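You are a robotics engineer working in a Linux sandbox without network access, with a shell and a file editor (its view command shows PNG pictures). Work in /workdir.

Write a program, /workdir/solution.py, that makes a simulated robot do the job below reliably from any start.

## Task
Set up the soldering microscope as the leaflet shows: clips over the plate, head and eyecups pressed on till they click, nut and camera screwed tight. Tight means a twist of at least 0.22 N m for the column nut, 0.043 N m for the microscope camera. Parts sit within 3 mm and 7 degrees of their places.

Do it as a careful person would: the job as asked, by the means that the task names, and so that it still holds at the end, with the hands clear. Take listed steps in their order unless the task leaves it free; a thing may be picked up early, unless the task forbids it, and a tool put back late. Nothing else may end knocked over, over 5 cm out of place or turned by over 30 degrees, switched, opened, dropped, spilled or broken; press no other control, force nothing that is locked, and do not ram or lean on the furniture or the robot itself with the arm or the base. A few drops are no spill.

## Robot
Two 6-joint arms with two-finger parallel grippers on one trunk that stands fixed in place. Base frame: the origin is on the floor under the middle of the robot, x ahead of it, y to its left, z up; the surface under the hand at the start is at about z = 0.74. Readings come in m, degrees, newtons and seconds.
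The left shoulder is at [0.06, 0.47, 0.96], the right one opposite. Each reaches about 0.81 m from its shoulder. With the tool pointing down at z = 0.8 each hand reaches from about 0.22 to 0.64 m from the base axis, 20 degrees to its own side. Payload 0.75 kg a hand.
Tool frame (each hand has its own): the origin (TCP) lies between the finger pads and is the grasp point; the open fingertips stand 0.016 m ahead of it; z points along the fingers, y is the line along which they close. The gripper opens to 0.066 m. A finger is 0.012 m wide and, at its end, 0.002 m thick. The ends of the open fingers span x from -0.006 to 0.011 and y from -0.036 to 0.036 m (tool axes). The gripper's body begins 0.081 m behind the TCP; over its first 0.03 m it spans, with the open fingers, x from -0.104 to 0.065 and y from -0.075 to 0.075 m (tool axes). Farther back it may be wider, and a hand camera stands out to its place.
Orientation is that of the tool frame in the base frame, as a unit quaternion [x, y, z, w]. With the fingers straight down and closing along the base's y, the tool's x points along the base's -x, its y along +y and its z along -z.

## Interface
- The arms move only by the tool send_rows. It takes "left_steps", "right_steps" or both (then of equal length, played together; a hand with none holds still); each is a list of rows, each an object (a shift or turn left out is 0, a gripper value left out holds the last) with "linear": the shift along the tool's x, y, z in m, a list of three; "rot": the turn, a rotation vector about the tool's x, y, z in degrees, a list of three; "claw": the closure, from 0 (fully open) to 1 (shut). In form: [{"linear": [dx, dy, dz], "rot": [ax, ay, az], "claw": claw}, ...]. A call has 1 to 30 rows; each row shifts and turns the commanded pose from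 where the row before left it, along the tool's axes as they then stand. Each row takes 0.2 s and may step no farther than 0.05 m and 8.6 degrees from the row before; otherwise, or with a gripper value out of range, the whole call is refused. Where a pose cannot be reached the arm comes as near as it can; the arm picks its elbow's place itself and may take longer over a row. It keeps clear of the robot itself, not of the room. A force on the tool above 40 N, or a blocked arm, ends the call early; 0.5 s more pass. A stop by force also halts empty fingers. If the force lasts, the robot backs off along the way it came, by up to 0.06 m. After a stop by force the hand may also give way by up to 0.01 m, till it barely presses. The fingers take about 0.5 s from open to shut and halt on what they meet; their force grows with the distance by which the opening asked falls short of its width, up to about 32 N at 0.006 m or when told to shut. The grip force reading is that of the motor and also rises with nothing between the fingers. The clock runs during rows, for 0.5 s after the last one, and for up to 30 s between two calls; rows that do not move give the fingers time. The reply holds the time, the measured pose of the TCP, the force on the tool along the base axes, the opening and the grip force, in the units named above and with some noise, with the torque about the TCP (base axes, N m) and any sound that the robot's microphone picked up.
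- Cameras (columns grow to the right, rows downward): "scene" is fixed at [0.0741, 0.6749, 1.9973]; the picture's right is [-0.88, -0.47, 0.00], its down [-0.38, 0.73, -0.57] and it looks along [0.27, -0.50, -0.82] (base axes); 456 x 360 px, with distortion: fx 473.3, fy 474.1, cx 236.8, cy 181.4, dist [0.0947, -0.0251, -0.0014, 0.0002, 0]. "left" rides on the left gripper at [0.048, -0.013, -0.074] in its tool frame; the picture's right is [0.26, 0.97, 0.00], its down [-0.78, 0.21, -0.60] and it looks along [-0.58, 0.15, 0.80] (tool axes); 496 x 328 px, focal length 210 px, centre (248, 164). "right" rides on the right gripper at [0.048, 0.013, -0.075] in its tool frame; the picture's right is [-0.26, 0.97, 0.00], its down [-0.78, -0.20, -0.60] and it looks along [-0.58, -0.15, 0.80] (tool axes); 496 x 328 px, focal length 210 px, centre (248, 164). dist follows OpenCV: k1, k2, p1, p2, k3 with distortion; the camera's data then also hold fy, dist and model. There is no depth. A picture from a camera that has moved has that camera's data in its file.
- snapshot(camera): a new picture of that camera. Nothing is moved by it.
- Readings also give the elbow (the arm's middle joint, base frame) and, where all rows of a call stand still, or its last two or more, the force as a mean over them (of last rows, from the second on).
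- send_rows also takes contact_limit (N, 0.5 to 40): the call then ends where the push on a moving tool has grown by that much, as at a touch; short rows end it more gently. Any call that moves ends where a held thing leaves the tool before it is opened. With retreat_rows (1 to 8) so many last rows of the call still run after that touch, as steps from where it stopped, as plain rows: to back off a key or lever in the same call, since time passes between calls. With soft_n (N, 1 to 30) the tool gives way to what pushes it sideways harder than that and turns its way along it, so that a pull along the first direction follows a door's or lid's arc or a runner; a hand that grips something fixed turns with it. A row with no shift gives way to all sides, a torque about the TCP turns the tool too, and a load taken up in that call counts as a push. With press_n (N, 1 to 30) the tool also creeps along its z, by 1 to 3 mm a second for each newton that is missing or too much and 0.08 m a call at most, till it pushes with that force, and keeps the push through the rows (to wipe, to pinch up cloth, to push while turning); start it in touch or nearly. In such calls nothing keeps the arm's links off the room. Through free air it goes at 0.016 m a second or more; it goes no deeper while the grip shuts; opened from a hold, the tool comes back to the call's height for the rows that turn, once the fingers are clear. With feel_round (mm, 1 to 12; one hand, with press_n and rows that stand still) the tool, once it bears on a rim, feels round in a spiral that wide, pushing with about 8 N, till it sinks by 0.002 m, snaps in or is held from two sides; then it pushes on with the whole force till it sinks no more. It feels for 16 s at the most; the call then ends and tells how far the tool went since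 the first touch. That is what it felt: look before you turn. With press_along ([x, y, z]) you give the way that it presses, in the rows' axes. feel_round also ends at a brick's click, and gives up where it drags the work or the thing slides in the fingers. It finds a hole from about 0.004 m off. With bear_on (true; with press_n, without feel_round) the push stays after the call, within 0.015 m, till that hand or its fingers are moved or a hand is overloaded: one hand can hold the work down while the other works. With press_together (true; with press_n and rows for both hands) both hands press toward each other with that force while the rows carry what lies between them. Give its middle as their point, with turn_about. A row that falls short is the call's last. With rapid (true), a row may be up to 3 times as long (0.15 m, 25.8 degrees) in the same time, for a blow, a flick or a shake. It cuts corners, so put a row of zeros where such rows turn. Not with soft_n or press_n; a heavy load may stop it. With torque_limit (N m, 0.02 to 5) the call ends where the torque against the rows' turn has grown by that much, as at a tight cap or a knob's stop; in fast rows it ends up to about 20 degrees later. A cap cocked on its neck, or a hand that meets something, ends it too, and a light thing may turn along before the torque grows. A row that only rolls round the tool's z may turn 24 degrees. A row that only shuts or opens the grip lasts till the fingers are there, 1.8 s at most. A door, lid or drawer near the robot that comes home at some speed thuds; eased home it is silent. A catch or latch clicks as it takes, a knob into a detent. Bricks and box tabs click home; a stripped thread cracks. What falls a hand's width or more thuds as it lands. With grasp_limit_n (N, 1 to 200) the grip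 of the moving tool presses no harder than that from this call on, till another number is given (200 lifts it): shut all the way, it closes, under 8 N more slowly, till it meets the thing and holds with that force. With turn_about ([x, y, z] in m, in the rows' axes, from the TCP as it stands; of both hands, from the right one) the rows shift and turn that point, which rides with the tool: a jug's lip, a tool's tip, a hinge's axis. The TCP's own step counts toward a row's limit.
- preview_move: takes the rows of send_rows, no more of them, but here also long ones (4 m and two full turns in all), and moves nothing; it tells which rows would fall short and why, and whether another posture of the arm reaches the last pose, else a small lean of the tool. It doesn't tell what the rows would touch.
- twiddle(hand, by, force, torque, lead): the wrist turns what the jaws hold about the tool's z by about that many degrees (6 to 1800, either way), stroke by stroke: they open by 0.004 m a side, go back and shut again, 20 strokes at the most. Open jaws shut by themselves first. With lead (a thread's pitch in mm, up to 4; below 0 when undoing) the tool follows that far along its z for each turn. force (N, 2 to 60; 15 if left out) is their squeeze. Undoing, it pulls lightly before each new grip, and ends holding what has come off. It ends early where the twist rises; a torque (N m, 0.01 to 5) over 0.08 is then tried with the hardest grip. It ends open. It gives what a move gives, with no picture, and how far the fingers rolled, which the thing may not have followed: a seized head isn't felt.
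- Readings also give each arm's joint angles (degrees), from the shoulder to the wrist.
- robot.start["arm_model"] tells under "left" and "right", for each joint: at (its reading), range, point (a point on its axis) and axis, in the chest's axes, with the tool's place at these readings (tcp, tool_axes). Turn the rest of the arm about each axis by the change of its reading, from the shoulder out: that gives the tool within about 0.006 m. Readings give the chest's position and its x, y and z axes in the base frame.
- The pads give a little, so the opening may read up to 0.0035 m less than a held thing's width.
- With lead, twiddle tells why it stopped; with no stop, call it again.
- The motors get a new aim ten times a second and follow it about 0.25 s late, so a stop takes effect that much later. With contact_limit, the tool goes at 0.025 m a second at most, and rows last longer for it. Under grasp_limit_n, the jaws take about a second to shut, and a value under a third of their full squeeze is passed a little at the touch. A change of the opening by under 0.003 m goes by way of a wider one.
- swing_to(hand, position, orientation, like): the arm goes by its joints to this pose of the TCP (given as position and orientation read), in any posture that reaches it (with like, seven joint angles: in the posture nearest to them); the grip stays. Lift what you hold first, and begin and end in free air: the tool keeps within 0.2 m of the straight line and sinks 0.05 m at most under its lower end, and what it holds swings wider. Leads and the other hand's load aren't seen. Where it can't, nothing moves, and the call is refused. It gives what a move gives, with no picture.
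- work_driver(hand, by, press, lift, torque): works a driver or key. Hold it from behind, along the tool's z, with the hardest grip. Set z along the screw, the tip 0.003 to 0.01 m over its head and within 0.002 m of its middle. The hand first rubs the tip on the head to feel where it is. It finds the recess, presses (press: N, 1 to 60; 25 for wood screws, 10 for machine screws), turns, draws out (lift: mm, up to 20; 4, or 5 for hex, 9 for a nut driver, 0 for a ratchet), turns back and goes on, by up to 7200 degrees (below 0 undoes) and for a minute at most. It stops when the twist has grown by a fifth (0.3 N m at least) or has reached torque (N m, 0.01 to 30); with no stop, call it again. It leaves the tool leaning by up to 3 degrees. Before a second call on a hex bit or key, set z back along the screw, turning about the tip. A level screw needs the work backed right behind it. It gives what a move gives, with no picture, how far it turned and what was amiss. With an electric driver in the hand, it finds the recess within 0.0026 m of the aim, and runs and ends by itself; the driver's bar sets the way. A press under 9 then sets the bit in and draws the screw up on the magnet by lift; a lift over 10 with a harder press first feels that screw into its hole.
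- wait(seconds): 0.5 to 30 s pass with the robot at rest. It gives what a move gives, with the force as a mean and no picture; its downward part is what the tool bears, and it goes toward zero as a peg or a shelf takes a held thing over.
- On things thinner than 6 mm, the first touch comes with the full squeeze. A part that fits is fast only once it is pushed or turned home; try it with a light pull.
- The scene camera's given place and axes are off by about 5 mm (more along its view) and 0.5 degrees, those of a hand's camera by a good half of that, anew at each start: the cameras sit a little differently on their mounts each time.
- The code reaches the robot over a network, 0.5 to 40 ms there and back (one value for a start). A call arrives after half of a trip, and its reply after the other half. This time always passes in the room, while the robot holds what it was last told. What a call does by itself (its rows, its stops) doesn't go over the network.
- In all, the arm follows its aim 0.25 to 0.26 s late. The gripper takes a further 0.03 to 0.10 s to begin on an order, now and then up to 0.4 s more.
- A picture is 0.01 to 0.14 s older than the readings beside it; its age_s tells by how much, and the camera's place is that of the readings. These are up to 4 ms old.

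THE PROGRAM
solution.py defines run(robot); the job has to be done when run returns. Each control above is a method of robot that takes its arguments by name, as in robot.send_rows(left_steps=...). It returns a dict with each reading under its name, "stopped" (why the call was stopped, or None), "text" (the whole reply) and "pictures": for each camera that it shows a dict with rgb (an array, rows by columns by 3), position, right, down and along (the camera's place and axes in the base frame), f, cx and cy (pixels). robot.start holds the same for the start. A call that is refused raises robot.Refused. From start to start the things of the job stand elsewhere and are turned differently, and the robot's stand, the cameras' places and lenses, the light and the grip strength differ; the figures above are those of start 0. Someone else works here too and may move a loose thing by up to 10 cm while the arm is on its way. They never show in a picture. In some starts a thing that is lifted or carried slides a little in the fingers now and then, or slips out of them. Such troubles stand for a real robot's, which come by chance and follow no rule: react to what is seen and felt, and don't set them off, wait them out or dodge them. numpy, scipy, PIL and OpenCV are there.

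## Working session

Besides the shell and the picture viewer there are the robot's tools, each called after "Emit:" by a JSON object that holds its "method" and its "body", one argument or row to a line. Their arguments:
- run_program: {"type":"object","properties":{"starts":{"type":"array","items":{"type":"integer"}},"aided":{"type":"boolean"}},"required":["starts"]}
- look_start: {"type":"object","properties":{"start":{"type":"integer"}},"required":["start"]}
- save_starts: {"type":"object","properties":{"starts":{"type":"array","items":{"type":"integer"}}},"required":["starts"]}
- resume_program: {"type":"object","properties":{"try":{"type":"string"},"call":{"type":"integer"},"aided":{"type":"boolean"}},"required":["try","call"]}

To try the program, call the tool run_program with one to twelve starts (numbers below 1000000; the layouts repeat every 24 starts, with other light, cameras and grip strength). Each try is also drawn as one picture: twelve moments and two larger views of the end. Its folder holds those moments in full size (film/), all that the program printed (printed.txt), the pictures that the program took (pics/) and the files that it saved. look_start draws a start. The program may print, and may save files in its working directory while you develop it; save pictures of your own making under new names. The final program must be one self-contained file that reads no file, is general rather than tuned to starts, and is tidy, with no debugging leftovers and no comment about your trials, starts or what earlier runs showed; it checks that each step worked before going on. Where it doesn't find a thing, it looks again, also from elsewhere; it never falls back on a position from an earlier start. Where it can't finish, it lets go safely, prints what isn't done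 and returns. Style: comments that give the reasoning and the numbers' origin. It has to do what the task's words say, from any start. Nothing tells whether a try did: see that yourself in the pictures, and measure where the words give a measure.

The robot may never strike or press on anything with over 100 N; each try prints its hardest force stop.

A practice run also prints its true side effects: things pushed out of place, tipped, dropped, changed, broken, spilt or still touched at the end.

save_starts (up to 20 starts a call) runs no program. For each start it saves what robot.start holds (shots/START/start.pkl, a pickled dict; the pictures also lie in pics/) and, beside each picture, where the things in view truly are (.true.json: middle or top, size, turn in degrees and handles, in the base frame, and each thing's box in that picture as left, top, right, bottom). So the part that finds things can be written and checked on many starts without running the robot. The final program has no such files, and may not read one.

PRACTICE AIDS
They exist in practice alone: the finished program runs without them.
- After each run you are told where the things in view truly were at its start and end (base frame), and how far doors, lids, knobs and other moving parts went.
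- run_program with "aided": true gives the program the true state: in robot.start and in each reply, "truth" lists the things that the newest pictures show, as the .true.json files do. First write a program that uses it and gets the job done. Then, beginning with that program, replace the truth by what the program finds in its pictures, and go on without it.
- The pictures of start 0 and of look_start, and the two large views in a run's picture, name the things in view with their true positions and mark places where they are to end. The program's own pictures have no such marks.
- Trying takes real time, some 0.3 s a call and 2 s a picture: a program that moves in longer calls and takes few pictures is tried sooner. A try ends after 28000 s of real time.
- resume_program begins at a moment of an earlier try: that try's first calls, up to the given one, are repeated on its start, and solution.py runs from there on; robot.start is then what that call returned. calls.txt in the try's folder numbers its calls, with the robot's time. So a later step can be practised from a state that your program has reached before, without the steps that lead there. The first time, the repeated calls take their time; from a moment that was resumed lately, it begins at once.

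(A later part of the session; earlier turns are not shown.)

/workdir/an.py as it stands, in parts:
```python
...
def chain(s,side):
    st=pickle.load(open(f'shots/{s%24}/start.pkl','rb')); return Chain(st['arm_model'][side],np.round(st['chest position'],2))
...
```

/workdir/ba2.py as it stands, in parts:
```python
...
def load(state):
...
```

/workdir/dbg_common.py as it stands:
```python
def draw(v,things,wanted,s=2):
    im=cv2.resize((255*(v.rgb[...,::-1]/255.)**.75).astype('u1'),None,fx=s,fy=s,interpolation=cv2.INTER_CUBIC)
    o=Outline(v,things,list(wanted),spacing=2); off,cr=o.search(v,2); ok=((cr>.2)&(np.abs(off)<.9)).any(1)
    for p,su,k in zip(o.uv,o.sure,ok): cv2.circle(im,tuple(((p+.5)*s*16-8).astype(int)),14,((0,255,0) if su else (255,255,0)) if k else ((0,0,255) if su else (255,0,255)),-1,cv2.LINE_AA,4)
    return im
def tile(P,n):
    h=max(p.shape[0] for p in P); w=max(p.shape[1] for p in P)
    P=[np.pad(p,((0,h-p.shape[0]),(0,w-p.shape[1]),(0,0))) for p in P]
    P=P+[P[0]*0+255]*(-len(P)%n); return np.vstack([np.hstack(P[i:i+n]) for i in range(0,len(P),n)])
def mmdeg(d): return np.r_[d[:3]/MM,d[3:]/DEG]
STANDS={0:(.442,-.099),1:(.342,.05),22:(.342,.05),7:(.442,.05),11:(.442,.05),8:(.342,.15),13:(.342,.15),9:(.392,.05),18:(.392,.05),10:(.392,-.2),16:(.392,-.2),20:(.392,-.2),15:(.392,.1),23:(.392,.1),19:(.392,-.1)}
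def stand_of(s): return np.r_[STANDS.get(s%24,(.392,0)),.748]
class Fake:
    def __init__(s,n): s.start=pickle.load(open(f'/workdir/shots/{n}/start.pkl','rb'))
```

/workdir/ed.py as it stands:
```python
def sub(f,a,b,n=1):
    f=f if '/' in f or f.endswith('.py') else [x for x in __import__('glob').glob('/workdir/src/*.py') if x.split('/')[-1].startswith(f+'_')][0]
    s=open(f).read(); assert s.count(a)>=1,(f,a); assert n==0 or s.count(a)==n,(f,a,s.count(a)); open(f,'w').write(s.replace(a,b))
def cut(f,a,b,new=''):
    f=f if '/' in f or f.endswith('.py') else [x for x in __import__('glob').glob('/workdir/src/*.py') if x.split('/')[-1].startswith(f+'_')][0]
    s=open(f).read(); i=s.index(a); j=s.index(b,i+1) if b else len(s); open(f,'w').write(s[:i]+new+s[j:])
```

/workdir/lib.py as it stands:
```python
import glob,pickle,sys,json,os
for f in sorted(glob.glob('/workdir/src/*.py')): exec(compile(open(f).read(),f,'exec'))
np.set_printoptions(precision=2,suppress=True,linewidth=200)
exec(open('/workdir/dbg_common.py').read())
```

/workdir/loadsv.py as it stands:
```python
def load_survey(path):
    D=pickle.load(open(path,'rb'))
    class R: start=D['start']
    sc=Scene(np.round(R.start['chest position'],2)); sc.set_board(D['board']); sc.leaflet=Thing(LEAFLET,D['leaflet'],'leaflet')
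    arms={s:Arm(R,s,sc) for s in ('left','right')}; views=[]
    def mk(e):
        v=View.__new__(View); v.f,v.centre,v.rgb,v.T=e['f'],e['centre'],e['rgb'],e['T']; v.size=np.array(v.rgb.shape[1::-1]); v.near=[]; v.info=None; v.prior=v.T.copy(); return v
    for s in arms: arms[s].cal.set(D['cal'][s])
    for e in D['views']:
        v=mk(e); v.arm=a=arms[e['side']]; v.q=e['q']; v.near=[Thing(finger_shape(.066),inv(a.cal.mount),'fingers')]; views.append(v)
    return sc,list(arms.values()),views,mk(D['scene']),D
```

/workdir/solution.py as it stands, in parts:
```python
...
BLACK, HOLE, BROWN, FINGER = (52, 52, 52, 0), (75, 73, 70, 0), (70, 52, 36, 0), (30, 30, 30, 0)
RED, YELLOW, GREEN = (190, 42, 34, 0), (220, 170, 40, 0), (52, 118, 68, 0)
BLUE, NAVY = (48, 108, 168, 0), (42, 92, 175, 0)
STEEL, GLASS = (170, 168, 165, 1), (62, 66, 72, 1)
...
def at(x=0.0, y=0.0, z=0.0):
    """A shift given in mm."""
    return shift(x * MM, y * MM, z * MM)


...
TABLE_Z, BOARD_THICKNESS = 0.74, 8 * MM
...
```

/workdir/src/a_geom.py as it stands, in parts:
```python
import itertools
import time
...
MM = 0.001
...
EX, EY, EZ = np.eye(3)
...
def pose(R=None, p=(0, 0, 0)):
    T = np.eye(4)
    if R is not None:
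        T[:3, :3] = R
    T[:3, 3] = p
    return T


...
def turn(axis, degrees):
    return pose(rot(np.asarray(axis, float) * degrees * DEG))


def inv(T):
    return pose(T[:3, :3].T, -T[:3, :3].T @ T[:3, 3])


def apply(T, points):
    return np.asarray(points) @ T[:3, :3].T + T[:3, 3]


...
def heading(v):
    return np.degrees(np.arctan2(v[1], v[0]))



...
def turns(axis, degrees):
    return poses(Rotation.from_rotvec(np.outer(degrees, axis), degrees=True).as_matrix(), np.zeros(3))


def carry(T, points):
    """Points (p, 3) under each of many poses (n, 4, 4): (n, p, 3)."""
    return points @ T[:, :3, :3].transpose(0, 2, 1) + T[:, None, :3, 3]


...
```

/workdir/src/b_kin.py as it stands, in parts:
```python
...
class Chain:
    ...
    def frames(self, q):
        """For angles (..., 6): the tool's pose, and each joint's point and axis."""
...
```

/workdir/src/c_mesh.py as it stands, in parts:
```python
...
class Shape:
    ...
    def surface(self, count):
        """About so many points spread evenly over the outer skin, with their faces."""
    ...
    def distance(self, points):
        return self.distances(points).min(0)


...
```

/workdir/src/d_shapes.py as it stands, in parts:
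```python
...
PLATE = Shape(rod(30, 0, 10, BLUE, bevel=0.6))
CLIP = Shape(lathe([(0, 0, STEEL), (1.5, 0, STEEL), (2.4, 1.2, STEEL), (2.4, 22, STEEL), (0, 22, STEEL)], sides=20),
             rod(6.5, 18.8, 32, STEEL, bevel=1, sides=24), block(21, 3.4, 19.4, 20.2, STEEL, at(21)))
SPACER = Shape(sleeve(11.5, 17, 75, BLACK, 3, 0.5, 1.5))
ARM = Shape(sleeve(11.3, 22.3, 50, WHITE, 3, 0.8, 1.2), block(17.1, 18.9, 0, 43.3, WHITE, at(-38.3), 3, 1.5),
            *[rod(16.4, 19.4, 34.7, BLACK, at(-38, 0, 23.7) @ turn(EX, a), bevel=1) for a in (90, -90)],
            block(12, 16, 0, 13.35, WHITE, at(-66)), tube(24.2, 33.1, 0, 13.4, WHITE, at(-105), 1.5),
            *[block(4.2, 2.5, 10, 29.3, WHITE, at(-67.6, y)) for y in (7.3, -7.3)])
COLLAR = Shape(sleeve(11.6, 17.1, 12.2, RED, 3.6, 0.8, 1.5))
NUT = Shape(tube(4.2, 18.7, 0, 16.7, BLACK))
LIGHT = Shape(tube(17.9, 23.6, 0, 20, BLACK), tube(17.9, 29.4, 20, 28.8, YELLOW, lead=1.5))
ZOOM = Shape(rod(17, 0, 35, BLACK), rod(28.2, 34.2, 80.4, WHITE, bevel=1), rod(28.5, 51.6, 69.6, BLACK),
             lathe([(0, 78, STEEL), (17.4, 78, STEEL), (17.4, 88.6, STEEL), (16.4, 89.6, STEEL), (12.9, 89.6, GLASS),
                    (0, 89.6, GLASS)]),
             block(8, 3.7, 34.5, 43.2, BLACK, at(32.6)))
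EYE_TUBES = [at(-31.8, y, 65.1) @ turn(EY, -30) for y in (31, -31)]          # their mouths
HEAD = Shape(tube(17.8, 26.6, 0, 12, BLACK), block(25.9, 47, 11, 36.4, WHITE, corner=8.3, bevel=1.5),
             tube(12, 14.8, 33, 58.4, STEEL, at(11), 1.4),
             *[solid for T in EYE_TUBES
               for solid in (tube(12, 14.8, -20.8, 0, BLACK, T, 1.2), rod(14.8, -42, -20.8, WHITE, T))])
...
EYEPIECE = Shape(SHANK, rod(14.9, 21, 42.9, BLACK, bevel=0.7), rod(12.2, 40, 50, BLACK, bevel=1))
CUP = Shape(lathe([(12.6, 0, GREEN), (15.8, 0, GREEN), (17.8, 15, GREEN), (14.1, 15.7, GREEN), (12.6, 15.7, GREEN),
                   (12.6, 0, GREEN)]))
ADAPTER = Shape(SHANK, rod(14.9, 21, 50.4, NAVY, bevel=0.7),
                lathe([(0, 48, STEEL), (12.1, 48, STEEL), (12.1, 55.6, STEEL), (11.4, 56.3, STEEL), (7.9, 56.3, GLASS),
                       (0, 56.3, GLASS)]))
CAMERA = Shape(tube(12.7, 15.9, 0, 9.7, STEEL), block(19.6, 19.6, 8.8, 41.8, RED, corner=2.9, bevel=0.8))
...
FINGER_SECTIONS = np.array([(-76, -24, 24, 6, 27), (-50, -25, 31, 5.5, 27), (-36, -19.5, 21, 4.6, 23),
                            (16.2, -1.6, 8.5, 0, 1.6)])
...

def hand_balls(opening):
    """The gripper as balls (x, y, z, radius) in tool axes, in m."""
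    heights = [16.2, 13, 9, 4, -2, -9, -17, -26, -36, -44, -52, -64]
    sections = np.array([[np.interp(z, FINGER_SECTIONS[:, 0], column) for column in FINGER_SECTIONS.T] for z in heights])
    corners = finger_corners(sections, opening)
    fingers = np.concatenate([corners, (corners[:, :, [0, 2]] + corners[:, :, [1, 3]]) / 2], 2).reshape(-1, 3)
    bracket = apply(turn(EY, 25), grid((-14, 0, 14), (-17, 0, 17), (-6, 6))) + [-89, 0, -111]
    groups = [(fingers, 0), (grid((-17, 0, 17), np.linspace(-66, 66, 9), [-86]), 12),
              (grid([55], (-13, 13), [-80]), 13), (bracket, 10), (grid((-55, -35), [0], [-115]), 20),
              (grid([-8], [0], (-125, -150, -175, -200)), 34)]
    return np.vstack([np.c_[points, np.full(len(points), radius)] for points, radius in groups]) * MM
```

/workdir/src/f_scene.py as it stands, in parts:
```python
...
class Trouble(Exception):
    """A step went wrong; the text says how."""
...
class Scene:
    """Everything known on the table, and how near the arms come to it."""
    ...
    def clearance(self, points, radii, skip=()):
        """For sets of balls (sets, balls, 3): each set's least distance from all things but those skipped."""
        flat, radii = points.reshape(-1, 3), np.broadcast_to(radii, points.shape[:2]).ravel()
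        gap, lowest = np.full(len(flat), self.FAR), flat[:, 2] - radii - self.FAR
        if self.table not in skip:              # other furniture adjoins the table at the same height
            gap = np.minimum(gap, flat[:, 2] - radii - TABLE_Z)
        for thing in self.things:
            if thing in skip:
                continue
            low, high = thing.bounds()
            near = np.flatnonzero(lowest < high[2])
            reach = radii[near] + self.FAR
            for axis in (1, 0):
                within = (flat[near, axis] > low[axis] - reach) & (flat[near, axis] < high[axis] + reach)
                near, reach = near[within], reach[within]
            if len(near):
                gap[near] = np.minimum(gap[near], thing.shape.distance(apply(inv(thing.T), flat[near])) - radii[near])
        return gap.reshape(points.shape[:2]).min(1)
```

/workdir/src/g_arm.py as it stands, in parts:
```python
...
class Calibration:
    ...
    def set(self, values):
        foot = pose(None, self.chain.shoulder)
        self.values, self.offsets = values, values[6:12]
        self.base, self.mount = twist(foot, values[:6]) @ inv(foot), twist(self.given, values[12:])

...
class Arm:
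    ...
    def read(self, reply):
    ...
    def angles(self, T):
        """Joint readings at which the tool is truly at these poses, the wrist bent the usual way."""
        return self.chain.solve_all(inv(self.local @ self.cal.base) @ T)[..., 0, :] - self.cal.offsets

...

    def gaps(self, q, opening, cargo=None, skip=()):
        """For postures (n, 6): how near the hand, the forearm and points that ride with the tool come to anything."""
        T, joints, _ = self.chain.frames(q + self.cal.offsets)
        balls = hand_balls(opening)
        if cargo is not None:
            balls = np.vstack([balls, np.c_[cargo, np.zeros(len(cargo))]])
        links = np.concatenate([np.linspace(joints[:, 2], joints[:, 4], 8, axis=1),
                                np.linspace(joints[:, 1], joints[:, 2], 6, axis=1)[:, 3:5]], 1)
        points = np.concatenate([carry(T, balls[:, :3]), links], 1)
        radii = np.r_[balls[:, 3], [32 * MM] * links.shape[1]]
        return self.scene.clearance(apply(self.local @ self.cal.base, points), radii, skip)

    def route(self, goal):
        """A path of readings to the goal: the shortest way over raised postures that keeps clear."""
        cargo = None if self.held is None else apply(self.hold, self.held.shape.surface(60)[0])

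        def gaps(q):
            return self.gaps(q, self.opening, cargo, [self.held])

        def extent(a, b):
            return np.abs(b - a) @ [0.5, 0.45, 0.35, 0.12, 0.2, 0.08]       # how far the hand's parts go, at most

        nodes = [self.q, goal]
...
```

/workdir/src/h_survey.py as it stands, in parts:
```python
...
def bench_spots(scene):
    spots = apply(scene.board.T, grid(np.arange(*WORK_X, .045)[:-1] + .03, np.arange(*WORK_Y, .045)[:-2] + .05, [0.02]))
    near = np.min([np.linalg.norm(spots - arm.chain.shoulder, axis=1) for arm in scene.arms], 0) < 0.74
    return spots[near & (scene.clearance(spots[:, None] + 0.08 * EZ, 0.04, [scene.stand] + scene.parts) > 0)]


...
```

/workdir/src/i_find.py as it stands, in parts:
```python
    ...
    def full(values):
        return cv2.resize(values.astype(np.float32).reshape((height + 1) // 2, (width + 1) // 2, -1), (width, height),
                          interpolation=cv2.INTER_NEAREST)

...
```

```bash
cd /workdir && cat > src/da_kit.py <<'E'


# ---------------------------------------------------------------- the leaflet's steps

def about(height, axis, degrees):
    return at(z=height) @ turn(axis, degrees) @ at(z=-height)


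ANY_SIDE, SQUARE = range(0, 360, 15), (0, 90, 180, 270)
PAD_MIDDLE, FINGERTIP = 3, 16.2                 # the pads' middle along the tool's x and their end along its z, mm
LEANS = np.r_[-165:-60:15, -60:61:10, 75:181:15]


class Part(Thing):
    """A loose part and how it is mounted. Lengths are given in mm.

    key:     the colour by which it is looked for
    seat:    the thing that takes it, and its pose there
    entry:   how far above that pose it first meets its seat
    width:   what the fingers close on
    grips:   points (x, z) to pinch it at, each with the fingertips' reach past that point; the best first
    sides:   the directions in which the fingers can lean
    spins:   turns about its axis that change nothing; `flip`: a turn over that changes nothing
    twins:   poses that a picture may confuse with the true one
    finish:  "click", or the twist in N m that makes it tight
    """

    def __init__(self, name, shape, key, seat, entry, width, grips, sides=(0,), spins=(0,), flip=None, twins=(), finish=None):
        super().__init__(shape, np.eye(4), name)
        self.key, (self.parent, self.on_parent), self.entry, self.width = key, seat, entry * MM, width * MM
        self.spins, self.flip, self.twins, self.finish = turns(EZ, spins), flip, np.array(twins), finish
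        self.round = len(spins) > 4
        self.mounted = False
        self.skin = shape.surface(80)[0]
        self.grasps = [Grasp(rank, grip, side, lean) for rank, grip in enumerate(grips) for side in sides for lean in LEANS]
        self.grasps = [grasp for grasp in self.grasps if self.admits(grasp)]

    @property
    def seat(self):
        return self.parent.T @ self.on_parent

    def admits(self, grasp):
        """Whether the hand can close on the part in this way without meeting it elsewhere."""
        for back, more in ((0, 2), (0, 10), (12, 10), (24, 10)):
            balls = hand_balls(self.width + more * MM)
            if (self.shape.distance(apply(grasp.T @ at(z=-back), balls[:, :3])) < balls[:, 3] + 0.5 * MM).any():
                return False
        return True


class Grasp:
    """The tool's pose in a part's axes. The fingers close across the part's axis and lean from it."""

    def __init__(self, rank, grip, side, lean):
        x, z, reach = grip
        self.lean, self.pinch = lean, np.array([x, 0, z]) * MM
        self.T = at(x, 0, z) @ turn(EZ, side) @ turn(EY, 180 - lean) @ at(-PAD_MIDDLE, 0, reach - FINGERTIP)
        self.cost = 0.7 * rank + min(abs(lean) / 25, 2 + abs(lean) / 90)


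def kit(stand):
    """The parts in the leaflet's order."""
    def column(height):
        return stand, at(65, 0, height)

    def clip(y):
        leaf = turn(EZ, heading((-25, -y)))     # from its hole toward the plate's middle
        return Part("stage clip", CLIP, STEEL, (stand, at(-15, y, 10.4) @ leaf), 9.4, 13, [(0, 27, 3.5)], ANY_SIDE,
                    twins=[about(19.8, EX, 180)])

    def eyepiece(mouth):
        return Part("eyepiece", EYEPIECE, BLACK, (head, mouth @ at(z=-21)), 21, 29.8, [(0, 33, 6), (0, 35, 4)],
                    spins=ANY_SIDE, twins=[about(32, EX, 180)])

    def cup(under):
        return Part("eyecup", CUP, GREEN, (under, at(z=42.9)), 7.1, 35.4, [(0, 9, 4), (0, 10.5, 3)],
                    spins=ANY_SIDE, twins=[about(7.8, EX, 180)], finish="click")

    plate = Part("stage plate", PLATE, BLUE, (stand, at(-40, 0, 19.8)), 2.4, 60, [(0, 7, 2.5), (0, 7.5, 1.5)],
                 spins=ANY_SIDE, flip=about(5, EX, 180))
    spacer = Part("long spacer", SPACER, BLACK, column(33.3), 136.7, 34, [(0, 62, 8), (0, 50, 8), (0, 37, 8)],
                  spins=SQUARE, flip=about(37.5, EX, 180))
    arm = Part("focus arm", ARM, BLACK, column(108.3), 61.7, 44.6, [(-10, 40, 8), (-5, 38, 8), (0, 30, 8)], (0, 180))
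    collar = Part("red collar", COLLAR, RED, column(158.3), 11.7, 34.2, [(0, 7, 3), (0, 8.5, 2)],
                  spins=SQUARE, flip=about(6.1, EX, 180))
    nut = Part("column nut", NUT, BLACK, column(170.5), 14, 37.4, [(0, 9, 4), (0, 10.5, 3)],
               spins=ANY_SIDE, flip=about(8.35, EX, 180), finish=0.22)
    light = Part("ring light", LIGHT, YELLOW, (arm, at(-105, 0, -6.6)), 20, 58.8, [(0, 25, 2.5), (0, 26, 1.5)], spins=ANY_SIDE)
    zoom = Part("zoom body", ZOOM, BLACK, (arm, at(-105, 0, -12)), 34.2, 57, [(0, 66, 8), (0, 57, 6)], ANY_SIDE,
                twins=turns(EZ, range(6, 360, 6)))
    head = Part("microscope head", HEAD, BLACK, (zoom, at(z=80.4)), 9.2, 51.8, [(0, 25, 6)], (90, 270), finish="click")
    eyepieces = [eyepiece(mouth) for mouth in EYE_TUBES]
    adapter = Part("camera adapter", ADAPTER, NAVY, (head, at(11, 0, 37.4)), 21, 29.8, [(0, 38, 8), (0, 41, 4)],
                   spins=ANY_SIDE, twins=[about(35.7, EX, 180)])
    camera = Part("microscope camera", CAMERA, RED, (adapter, at(z=50.4)), 5.9, 39.2, [(0, 27, 8)], spins=SQUARE,
                  twins=[about(25.3, *way) for way in ((EX, 90), (EX, -90), (EY, 90), (EY, -90), (EX, 180))], finish=0.043)
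    return [plate, clip(50), clip(-50), spacer, arm, collar, nut, light, zoom, head,
            *eyepieces, *map(cup, eyepieces), adapter, camera]
E
python - <<'E'
from ed import *
sub('d','def hand_balls(opening):','@functools.lru_cache(maxsize=200)\ndef hand_balls(opening):')
sub('a','import itertools','import functools\nimport itertools')
E
python - <<'E'
exec(open('/workdir/lib.py').read())
sc=Scene(np.array([0,0,.96])); t=time.time(); K=kit(sc.stand); print(time.time()-t)
for p in K: print(p.name,len(p.grasps),sorted(set(int(g.lean) for g in p.grasps)))
E
```

```text
5.49797511100769
stage plate 56 [-165, -150, -135, -120, -105, -90, -75, -60, -50, -40, -30, -20, -10, 0, 10, 20, 30, 40, 50, 60, 75, 90, 105, 120, 135, 150, 165, 180]
stage clip 518 [-165, -150, -135, -120, -105, -90, -75, -60, -50, -40, -30, -20, -10, 0, 10, 20, 30, 40, 50, 60, 75, 90, 105, 120, 135, 150, 165, 180]
stage clip 518 [-165, -150, -135, -120, -105, -90, -75, -60, -50, -40, -30, -20, -10, 0, 10, 20, 30, 40, 50, 60, 75, 90, 105, 120, 135, 150, 165, 180]
long spacer 84 [-165, -150, -135, -120, -105, -90, -75, -60, -50, -40, -30, -20, -10, 0, 10, 20, 30, 40, 50, 60, 75, 90, 105, 120, 135, 150, 165, 180]
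focus arm 118 [-165, -150, -135, -120, -105, -90, -75, -60, -50, -40, -30, -20, -10, 0, 10, 20, 30, 40, 50, 60, 75, 90, 105, 120, 135, 150, 165, 180]
red collar 56 [-165, -150, -135, -120, -105, -90, -75, -60, -50, -40, -30, -20, -10, 0, 10, 20, 30, 40, 50, 60, 75, 90, 105, 120, 135, 150, 165, 180]
column nut 56 [-165, -150, -135, -120, -105, -90, -75, -60, -50, -40, -30, -20, -10, 0, 10, 20, 30, 40, 50, 60, 75, 90, 105, 120, 135, 150, 165, 180]
ring light 56 [-165, -150, -135, -120, -105, -90, -75, -60, -50, -40, -30, -20, -10, 0, 10, 20, 30, 40, 50, 60, 75, 90, 105, 120, 135, 150, 165, 180]
zoom body 1234 [-165, -150, -135, -120, -105, -90, -75, -60, -50, -40, -30, -20, -10, 0, 10, 20, 30, 40, 50, 60, 75, 90, 105, 120, 135, 150, 165, 180]
microscope head 20 [-165, -150, -135, -120, -105, 120, 135, 150, 165, 180]
eyepiece 56 [-165, -150, -135, -120, -105, -90, -75, -60, -50, -40, -30, -20, -10, 0, 10, 20, 30, 40, 50, 60, 75, 90, 105, 120, 135, 150, 165, 180]
eyepiece 56 [-165, -150, -135, -120, -105, -90, -75, -60, -50, -40, -30, -20, -10, 0, 10, 20, 30, 40, 50, 60, 75, 90, 105, 120, 135, 150, 165, 180]
eyecup 56 [-165, -150, -135, -120, -105, -90, -75, -60, -50, -40, -30, -20, -10, 0, 10, 20, 30, 40, 50, 60, 75, 90, 105, 120, 135, 150, 165, 180]
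eyecup 56 [-165, -150, -135, -120, -105, -90, -75, -60, -50, -40, -30, -20, -10, 0, 10, 20, 30, 40, 50, 60, 75, 90, 105, 120, 135, 150, 165, 180]
camera adapter 56 [-165, -150, -135, -120, -105, -90, -75, -60, -50, -40, -30, -20, -10, 0, 10, 20, 30, 40, 50, 60, 75, 90, 105, 120, 135, 150, 165, 180]
microscope camera 28 [-165, -150, -135, -120, -105, -90, -75, -60, -50, -40, -30, -20, -10, 0, 10, 20, 30, 40, 50, 60, 75, 90, 105, 120, 135, 150, 165, 180]
```

```bash
cd /workdir && python - <<'E'
from ed import *
cut('da','        self.grasps = [Grasp(rank','    @property','''        self.grasps = self.admitted([Grasp(rank, grip, side, lean)
                                     for rank, grip in enumerate(grips) for side in sides for lean in LEANS])

''')
cut('da','    def admits','\n\nclass Grasp','''    def admitted(self, grasps):
        """Those grasps in which the fingers, shut or open, meet the part with their pads alone."""
        skin = self.shape.surface(500)[0]
        x, y, z = np.moveaxis(carry(np.linalg.inv([grasp.T for grasp in grasps]), skin) / MM, -1, 0)
        left, right, inner, outer = (np.interp(z, FINGER_SECTIONS[:, 0], column) for column in FINGER_SECTIONS.T[1:])
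        beyond = np.abs(y) - self.width / MM / 2
        swept = (z < FINGERTIP + 1) & (x > left - 0.5) & (x < right + 0.5) & (beyond > inner + 0.6) & (beyond < outer + 8)
        return [grasp for grasp, bad in zip(grasps, swept.any(1) | (z < -70).any(1)) if not bad]
''')
sub('da','9.2, 51.8, [(0, 25, 6)], (90, 270), finish="click")','9.2, 29.6, [(11, 50, 8), (11, 53, 5)], ANY_SIDE,\n                finish="click")')
E
python - <<'E'
exec(open('/workdir/lib.py').read())
sc=Scene(np.array([0,0,.96])); t=time.time(); K=kit(sc.stand); print(time.time()-t)
for p in K: print(p.name,len(p.grasps))
for p in (K[1],K[4],K[8],K[9]):
    D={}
    for g in p.grasps:
        if abs(g.lean)<=60 and np.allclose(g.pinch,p.grasps[0].pinch): D.setdefault(round(heading(g.T[:3,1])-90)%360,[]).append(int(g.lean))
    print(p.name,{k:(min(v),max(v),len(v)) for k,v in D.items() if k<=180})
E
cat > src/j_plan.py <<'E'


# ---------------------------------------------------------------- choosing arm and grasp

PLAY = 9 * MM                                   # the least by which the fingers open beyond a part


class Site:
    """A pose at which a part is taken up or put down, and what each grasp costs there.
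    The part comes and goes along `way`, over the length `run`."""

    def __init__(self, scene, part, T, way=EZ, run=25 * MM, variants=None):
        self.scene, self.part, self.T, self.way, self.run = scene, part, T, way, run
        self.variants = part.spins if variants is None else variants
        self.known = {}

    def costs(self, arm, wanted):
        """For the wanted grasps (a mask): the least cost of each, and the variant of the pose that has it."""
        grasps = self.part.grasps
        cost, choice = self.known.setdefault(arm, (np.full(len(grasps), np.nan), np.zeros(len(grasps), int)))
        new = np.flatnonzero(wanted & np.isnan(cost))
        if len(new):
            tools = self.T @ self.variants @ np.array([grasps[k].T for k in new])[:, None]
            table = self.rate(arm, tools.reshape(-1, 4, 4)).reshape(len(new), -1)
            cost[new], choice[new] = table.min(1), table.argmin(1)
        return np.where(wanted, cost, np.inf), choice

    def rate(self, arm, tools):
        """Little room in the joints, little clearance and a hand that lies flat all cost."""
        along = [tools + pose(np.zeros((3, 3)), self.way * self.run * u) * [[1], [1], [1], [0]] for u in (0.35, 1)]
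        q = arm.angles(np.array([tools, tools @ at(z=-20), tools @ at(z=-45), *along]))
        room = arm.room(q).min(0)
        cost, alive = np.full(len(tools), np.inf), np.flatnonzero((room > 3) & (tools[:, 2, 2] < 0.1))
        gap = np.full(len(tools), np.inf)
        for k, allowance in enumerate(np.array([0, 3, 6, 0, 4]) * MM):
            gap[alive] = np.minimum(gap[alive], arm.gaps(q[k, alive], min(self.part.width + PLAY, arm.WIDEST), skip=[self.part],
                                                         tips=2 * MM) - allowance)
            alive = alive[gap[alive] > 2.5 * MM]
        q = q[0, alive]
        cost[alive] = (np.maximum(22 - room[alive], 0) ** 2 / 60 + np.maximum(9 - gap[alive] / MM, 0) ** 2 / 10
                       + 1.5 * (1 + tools[alive, 2, 2]) + 0.1 * q[:, 3] ** 2 + 0.05 * q[:, 5] ** 2)
        return cost


def lying_at(scene, part):
    """Where a loose part is now, with all the ways in which that pose can be read."""
    variants = part.spins
    if part.round:                              # one of its spins has the fingers close exactly level
        variants = turn(EZ, heading(part.T[2, :2])) @ variants
    if part.flip is not None:
        variants = np.concatenate([variants, variants @ part.flip])
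    return Site(scene, part, part.T, variants=variants)


def seat_of(scene, part):
    return Site(scene, part, part.seat, part.seat[:3, 2], part.entry + 22 * MM)


class Move:
    """The cheapest way for one arm to carry a part from one site to another."""

    def __init__(self, source, target, arms, shunned=()):
        self.source, self.target, self.cost = source, target, np.inf
        part = source.part
        own = np.array([grasp.cost for grasp in part.grasps])
        for arm in arms:
            first, second = (target, source) if target.known and not source.known else (source, target)
            total = own + first.costs(arm, own < np.inf)[0]
            total += second.costs(arm, total < self.cost)[0]
            for other, grasp in shunned:        # what went wrong before is tried again only for want of better
                total += 2.5 * (other is arm) * np.array([np.allclose(g.T, grasp.T, atol=0.1) for g in part.grasps])
            k = total.argmin()
            if total[k] < self.cost:
                self.cost, self.arm, self.grasp = total[k], arm, part.grasps[k]
                self.taken, self.given = (site.variants[site.known[arm][1][k]] for site in (source, target))


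def rests(scene, part, rng):
    """Free, flat places where a part can be set down to be grasped anew, in the ways that it stands or lies still."""
    spots = bench_spots(scene)
    ring = np.array([[np.cos(a), np.sin(a), 0] for a in np.arange(8) * np.pi / 4]) * (np.hypot(*part.shape.half[:2]) + 12 * MM)
    ground = np.array([scene.ground(spots + offset) for offset in ring])
    spots[:, 2] = ground[0]
    free = scene.clearance(spots[:, None] + 20 * MM * EZ, part.shape.radius + 5 * MM, [scene.table, scene.board, part])
    spots = spots[(np.ptp(ground, axis=0) == 0) & (ground[0] < TABLE_Z + 10 * MM) & (free > 8 * MM)]
    # Between the arms, where both reach, and next to where the part is.
    far = np.max([np.linalg.norm(spots - arm.chain.shoulder, axis=1) for arm in scene.arms], 0)
    chosen = [*np.argsort(far)[:4], *np.argsort(np.linalg.norm(spots - part.middle, axis=1))[:3]]
    chosen += list(rng.permutation(np.flatnonzero(far < 0.72))[:5])
    lies = [np.eye(4)]
    if part.T[2, 2] < -0.5 and part.flip is None:
        lies.append(turn(EY, 90))
    if part.shape is CLIP:
        lies = [turn(EX, 90 * np.sign(part.T[2, 1]))]
    sites = []
    for k in dict.fromkeys(chosen):
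        for lie in lies:
            count = 1 if part.round and lie[2, 2] > 0.9 else 4
            for T in turns(EZ, rng.uniform(0, 360) + np.arange(count) * 360 / count / (4 if len(part.spins) == 4 else 1)) @ lie:
                T[:3, 3] = spots[k] - T[:3, :3] @ part.shape.middle
                T[2, 3] += spots[k, 2] - apply(T, part.shape.vertices)[:, 2].min()
                sites.append(Site(scene, part, T))
    if part.shape is CLIP:                      # it swivels in its hole, so it may go in askew
        for T in part.seat @ turns(EZ, [-60, -40, -20, 20, 40, 60]):
            sites.append(Site(scene, part, T, EZ, part.entry + 22 * MM))
    return sites


def next_move(scene, part, rng, shunned):
    """Straight to the seat if that is easy; else to the rest from which the whole way is cheapest."""
    here, seat = lying_at(scene, part), seat_of(scene, part)
    best = Move(here, seat, scene.arms, shunned)
    least = best.cost
    if least > 9:
        for rest in rests(scene, part, rng):
            there = Move(here, rest, scene.arms, shunned)
            if there.cost + 4 < least:
                # A rest with no way on still counts if it stands the part up or brings it nearer.
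                gain = 5 * (rest.T[2, 2] - part.T[2, 2]) + 10 * np.linalg.norm(part.T[:2, 3] - seat.T[:2, 3]) \
                    - 10 * np.linalg.norm(rest.T[:2, 3] - seat.T[:2, 3])
                total = there.cost + 4 + min(Move(rest, seat, scene.arms).cost, 60 - 5 * gain)
                if total < least:
                    best, least = there, total
    if least == np.inf:
        raise Trouble(f"no hand can take the {part.name} where it lies")
    best.final = best.target is seat
    return best
E
python - <<'E'
from ed import *
cut('g','    def gaps(','    def route','''    def gaps(self, q, opening, cargo=None, skip=(), tips=0.0):
        """For postures (n, 6): how near the hand, the forearm and points that ride with the tool come to anything.
        The fingertips, whose place is known best, may be granted more."""
        T, joints, _ = self.chain.frames(q + self.cal.offsets)
        balls = hand_balls(round(opening, 3))
        if cargo is not None:
            balls = np.vstack([balls, np.c_[cargo, np.zeros(len(cargo))]])
        links = np.concatenate([np.linspace(joints[:, 2], joints[:, 4], 8, axis=1),
                                np.linspace(joints[:, 1], joints[:, 2], 6, axis=1)[:, 3:5]], 1)
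        points = np.concatenate([carry(T, balls[:, :3]), links], 1)
        radii = np.r_[balls[:, 3] - tips * (balls[:, 2] > 0), [32 * MM] * links.shape[1]]
        return self.scene.clearance(apply(self.local @ self.cal.base, points), radii, skip)

''')
sub('g','apply(self.hold, self.held.shape.surface(60)[0])','apply(self.hold, self.held.skin)')
sub('f','return gap.reshape(points.shape[:2]).min(1)','return gap.reshape(points.shape[:2]).min(1, initial=self.FAR)')
E
cat > t17.py <<'E'
exec(open('lib.py').read()); exec(open('loadsv.py').read())
def dry(sc,parts,rng):
    for p in parts:
        t=time.time(); out=[]
        for k in range(4):
            try: m=next_move(sc,p,rng,[])
            except Trouble as e: out.append('NONE'); break
            out.append(f"{m.arm.side[0]} {m.cost:.1f} lean {m.grasp.lean}"); p.T=m.target.T@m.given
            if m.final: break
        p.T=p.seat
        print(f'   {p.name[-7:]} {time.time()-t:.0f}s',' > '.join(out),end=';')
if __name__=='__main__':
  for s in map(int,sys.argv[1:]):
    sc,arms,views,sv,D=load_survey(f'sv/{s}.pkl'); sc.arms=arms; rng=np.random.default_rng(0)
    parts=kit(sc.stand)
    for p,(n,T) in zip(parts,pickle.load(open(f'sv/{s}_parts.pkl','rb'))): p.T=T
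    sc.parts=list(parts); print('\nstart',s); dry(sc,parts,rng)
E
python t17.py 0 4 9 15 17 20 21
```

```text
1.1881797313690186
stage plate 56
stage clip 462
stage clip 462
long spacer 84
focus arm 114
red collar 56
column nut 56
ring light 56
zoom body 1230
microscope head 437
eyepiece 56
eyepiece 56
eyecup 56
eyecup 56
camera adapter 56
microscope camera 28
stage clip {0: (-60, 60, 13), 15: (-60, 60, 13), 30: (-60, 60, 13), 45: (-60, 60, 13), 60: (-60, 60, 13), 75: (-60, 50, 12), 90: (-60, 30, 10), 105: (-60, 20, 9), 120: (-60, 60, 13), 135: (-60, 60, 13), 150: (-60, 60, 13), 165: (-60, 60, 13), 180: (-60, 60, 13)}
focus arm {0: (-60, 40, 11), 180: (-40, 60, 11)}
zoom body {0: (-60, 60, 13), 15: (-60, 60, 13), 30: (-60, 60, 13), 45: (-60, 60, 13), 60: (-60, 60, 13), 75: (-60, 60, 13), 90: (-60, 60, 13), 105: (-60, 60, 13), 120: (-60, 60, 13), 135: (-60, 60, 13), 150: (-60, 60, 13), 165: (-60, 60, 13), 180: (-60, 60, 13)}
microscope head {0: (-60, 20, 9), 15: (-60, 10, 8), 30: (-60, 0, 7), 45: (-60, 60, 13), 60: (-40, 30, 8), 75: (0, 20, 3), 90: (-10, 10, 3), 105: (-20, 0, 3), 120: (-30, 20, 6), 135: (-50, 60, 12), 150: (0, 60, 7), 165: (-10, 60, 8), 180: (-20, 60, 9)}

start 0
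   e plate 0s l 6.9 lean -30;   ge clip 0s NONE;   ge clip 0s NONE;    spacer 6s l 0.0 lean 0 > l 0.0 lean 0 > l 0.0 lean 0 > l 0.0 lean 0;   cus arm 3s l 1.1 lean 20 > l 1.1 lean 20 > l 1.1 lean 20 > l 1.1 lean 20;    collar 0s r 2.8 lean -10;   umn nut 0s l 6.0 lean -50;   g light 0s l 5.0 lean -30;   om body 0s r 2.0 lean 30;   pe head 0s r 0.0 lean 0;   yepiece 0s r 0.2 lean 0;   yepiece 0s r 2.8 lean -40;   eyecup 0s r 4.0 lean -30;   eyecup 0s r 2.6 lean 20;   adapter 0s r 0.4 lean 0;    camera 0s r 0.5 lean 10;
start 4
   e plate 0s l 3.0 lean 0;   ge clip 4s l 13.7 lean -75 > l 8.7 lean -75 > l 8.7 lean -75 > l 8.7 lean -75;   ge clip 0s NONE;    spacer 0s l 4.8 lean 40;   cus arm 0s l 2.3 lean 30;    collar 2s r 0.8 lean 0 > r 3.3 lean -20;   umn nut 0s l 1.9 lean 20;   g light 1s l 1.3 lean 0;   om body 0s r 0.5 lean 10;   pe head 0s r 0.6 lean 10;   yepiece 0s r 0.3 lean 0;   yepiece 0s r 0.2 lean 0;   eyecup 0s r 0.5 lean 0;   eyecup 0s r 7.2 lean 50;   adapter 0s r 8.2 lean 50;    camera 0s r 3.0 lean -30;
start 9
   e plate 1s l 2.3 lean 0;   ge clip 0s NONE;   ge clip 0s r 11.6 lean -50;    spacer 0s l 2.2 lean 30;   cus arm 0s l 1.1 lean 20;    collar 0s l 2.5 lean -10;   umn nut 0s l 1.3 lean 10;   g light 1s l 1.3 lean 0;   om body 0s r 6.6 lean -50;   pe head 0s r 2.4 lean 30;   yepiece 0s r 1.0 lean 10;   yepiece 0s r 0.2 lean 0;   eyecup 0s r 2.0 lean 20;   eyecup 0s r 7.8 lean 40;   adapter 0s r 2.4 lean 30;    camera 0s r 2.1 lean -30;
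start 15
   e plate 1s l 1.9 lean 0;   ge clip 0s NONE;   ge clip 0s NONE;    spacer 0s l 2.3 lean 30;   cus arm 0s l 0.0 lean 0;    collar 0s l 0.9 lean 0;   umn nut 1s l 0.3 lean 0;   g light 1s l 1.3 lean 0;   om body 0s NONE;   pe head 0s r 2.9 lean 30;   yepiece 0s l 1.1 lean 20;   yepiece 0s r 2.8 lean 50;   eyecup 0s l 2.1 lean 30;   eyecup 0s l 3.6 lean -30;   adapter 0s r 4.0 lean 50;    camera 0s r 3.1 lean -40;
start 17
   e plate 1s l 2.6 lean 0;   ge clip 0s NONE;   ge clip 0s NONE;    spacer 0s l 3.2 lean 50;   cus arm 0s l 2.1 lean 30;    collar 0s r 4.7 lean -20;   umn nut 0s l 2.0 lean 20;   g light 0s l 1.3 lean 0;   om body 0s NONE;   pe head 0s r 0.7 lean 10;   yepiece 0s r 0.2 lean 0;   yepiece 0s r 0.2 lean 0;   eyecup 0s r 0.7 lean 0;   eyecup 0s l 12.3 lean -50;   adapter 0s r 1.2 lean 20;    camera 0s r 1.4 lean -20;
start 20
   e plate 1s r 2.0 lean 0;   ge clip 0s NONE;   ge clip 7s l 10.0 lean -75 > r 9.1 lean -75 > r 8.9 lean -75 > r 9.0 lean -75;    spacer 0s r 2.3 lean 30;   cus arm 0s r 2.4 lean -20;    collar 0s r 1.3 lean 0;   umn nut 4s l 1.3 lean 10 > r 0.4 lean 0;   g light 0s l 8.2 lean -50;   om body 0s r 0.8 lean 10;   pe head 0s r 1.8 lean 20;   yepiece 0s r 0.2 lean 0;   yepiece 0s r 3.0 lean 50;   eyecup 1s r 0.5 lean 0;   eyecup 0s r 2.8 lean 10;   adapter 0s r 0.0 lean 0;    camera 0s r 0.0 lean 0;
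start 21
   e plate 1s l 2.6 lean 0;   ge clip 0s NONE;   ge clip 2s l 2.9 lean 30 > r 0.9 lean 0;    spacer 0s l 2.3 lean 30;   cus arm 0s l 2.2 lean 30;    collar 0s l 3.8 lean -20;   umn nut 0s l 1.8 lean 20;   g light 1s l 1.4 lean 0;   om body 0s r 3.4 lean 40;   pe head 0s r 0.9 lean 10;   yepiece 0s r 0.2 lean 0;   yepiece 3s r 5.0 lean 135 > r 2.9 lean 50;   eyecup 0s l 6.5 lean 40;   eyecup 0s r 1.4 lean 0;   adapter 0s r 1.2 lean 20;    camera 0s r 5.0 lean 40;
```

```bash
cd /workdir && cat > t18.py <<'E'
exec(open('lib.py').read()); exec(open('loadsv.py').read())
s=int(sys.argv[1]); k=int(sys.argv[2])
sc,arms,views,sv,D=load_survey(f'sv/{s}.pkl'); sc.arms=arms; rng=np.random.default_rng(0)
parts=kit(sc.stand)
for p,(n,T) in zip(parts,pickle.load(open(f'sv/{s}_parts.pkl','rb'))): p.T=T
sc.parts=list(parts)
for p in parts[:k]: p.T=p.seat
p=parts[k]; al=np.ones(len(p.grasps),bool)
def show(n,site):
    print(n,(apply(inv(sc.board.T),site.T[:3,3])/MM).round(),site.T[:3,2],end=' ')
    for a in arms:
        c=site.costs(a,al)[0]; o=np.argsort(c)[:8]; print(a.side,[(int(p.grasps[i].lean),round(float(c[i]),1)) for i in o if c[i]<99],end=' ')
    print()
show('here',lying_at(sc,p)); show('seat',seat_of(sc,p))
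if len(sys.argv)>3:
  for r in rests(sc,p,rng)[::int(sys.argv[3])]: show('rest',r)
E
python t18.py 0 3 4; python t18.py 0 1; python t18.py 17 8; python t18.py 4 2
```

```text
here [ 77. 331.   1.] [0. 0. 1.] left [(0, 0.0), (0, 0.0), (180, 0.0), (0, 0.0), (180, 0.0), (10, 0.0), (10, 0.0), (10, 0.0)] right [] 
seat [65.  0. 33.] [0. 0. 1.] left [] right [(40, 0.5), (40, 0.5), (40, 0.5), (30, 0.6), (30, 0.6), (-40, 0.6), (-50, 0.8), (-50, 0.8)] 
rest [200.  45.  -8.] [0. 0. 1.] left [] right [] 
rest [-160.  450.   -8.] [0. 0. 1.] left [(0, 0.0), (0, 0.0), (0, 0.0), (-10, 0.0), (-10, 0.0), (-10, 0.0), (-20, 0.1), (-20, 0.1)] right [] 
rest [-115.  450.   -8.] [0. 0. 1.] left [(0, 0.0), (0, 0.0), (0, 0.0), (-10, 0.0), (-10, 0.0), (-10, 0.0), (10, 0.1), (-20, 0.1)] right [] 
rest [-70. 450.  -8.] [0. 0. 1.] left [(0, 0.0), (0, 0.0), (0, 0.0), (-10, 0.0), (-10, 0.0), (-10, 0.0), (10, 0.1), (-20, 0.1)] right [] 
rest [110. 450.  -8.] [0. 0. 1.] left [(0, 0.0), (0, 0.0), (0, 0.0), (-10, 0.0), (-10, 0.0), (-10, 0.1), (10, 0.1), (10, 0.1)] right [] 
rest [110. 495.  -8.] [0. 0. 1.] left [(0, 0.0), (0, 0.0), (0, 0.0), (-10, 0.0), (-10, 0.0), (10, 0.0), (10, 0.0), (10, 0.0)] right [] 
here [-90. 313.   5.] [ 0.21 -0.98  0.03] left [] right [] 
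seat [-15.  50.  10.] [0. 0. 1.] left [(30, 0.2), (30, 0.3), (30, 0.3), (-30, 0.6), (40, 0.6), (30, 0.6), (-30, 0.6), (-40, 0.6)] right [(10, 0.0), (10, 0.0), (10, 0.1), (20, 0.1), (20, 0.1), (20, 0.1), (20, 0.2), (20, 0.2)] 
here [ 192. -156.   19.] [1.   0.02 0.03] left [] right [(120, 1.2), (-120, 1.4), (135, 1.6), (120, 1.8), (-120, 1.9), (135, 2.1), (-120, 2.3), (120, 2.3)] 
seat [-40.   0.  96.] [0. 0. 1.] left [(10, 0.0), (10, 0.0), (10, 0.0), (10, 0.0), (10, 0.0), (10, 0.0), (10, 0.0), (10, 0.0)] right [(10, 0.0), (10, 0.0), (10, 0.0), (10, 0.0), (10, 0.0), (10, 0.0), (10, 0.0), (10, 0.0)] 
here [-103.  178.    7.] [-0.27 -0.96 -0.02] left [(90, 3.6), (-90, 3.8)] right [] 
seat [-15. -50.  10.] [0. 0. 1.] left [(20, 0.1), (20, 0.2), (30, 0.2), (30, 0.2), (30, 0.3), (30, 0.3), (-30, 0.5), (-20, 0.5)] right [(0, 0.0), (10, 0.0), (0, 0.0), (10, 0.1), (0, 0.1), (10, 0.1), (20, 0.1), (20, 0.1)] 
```

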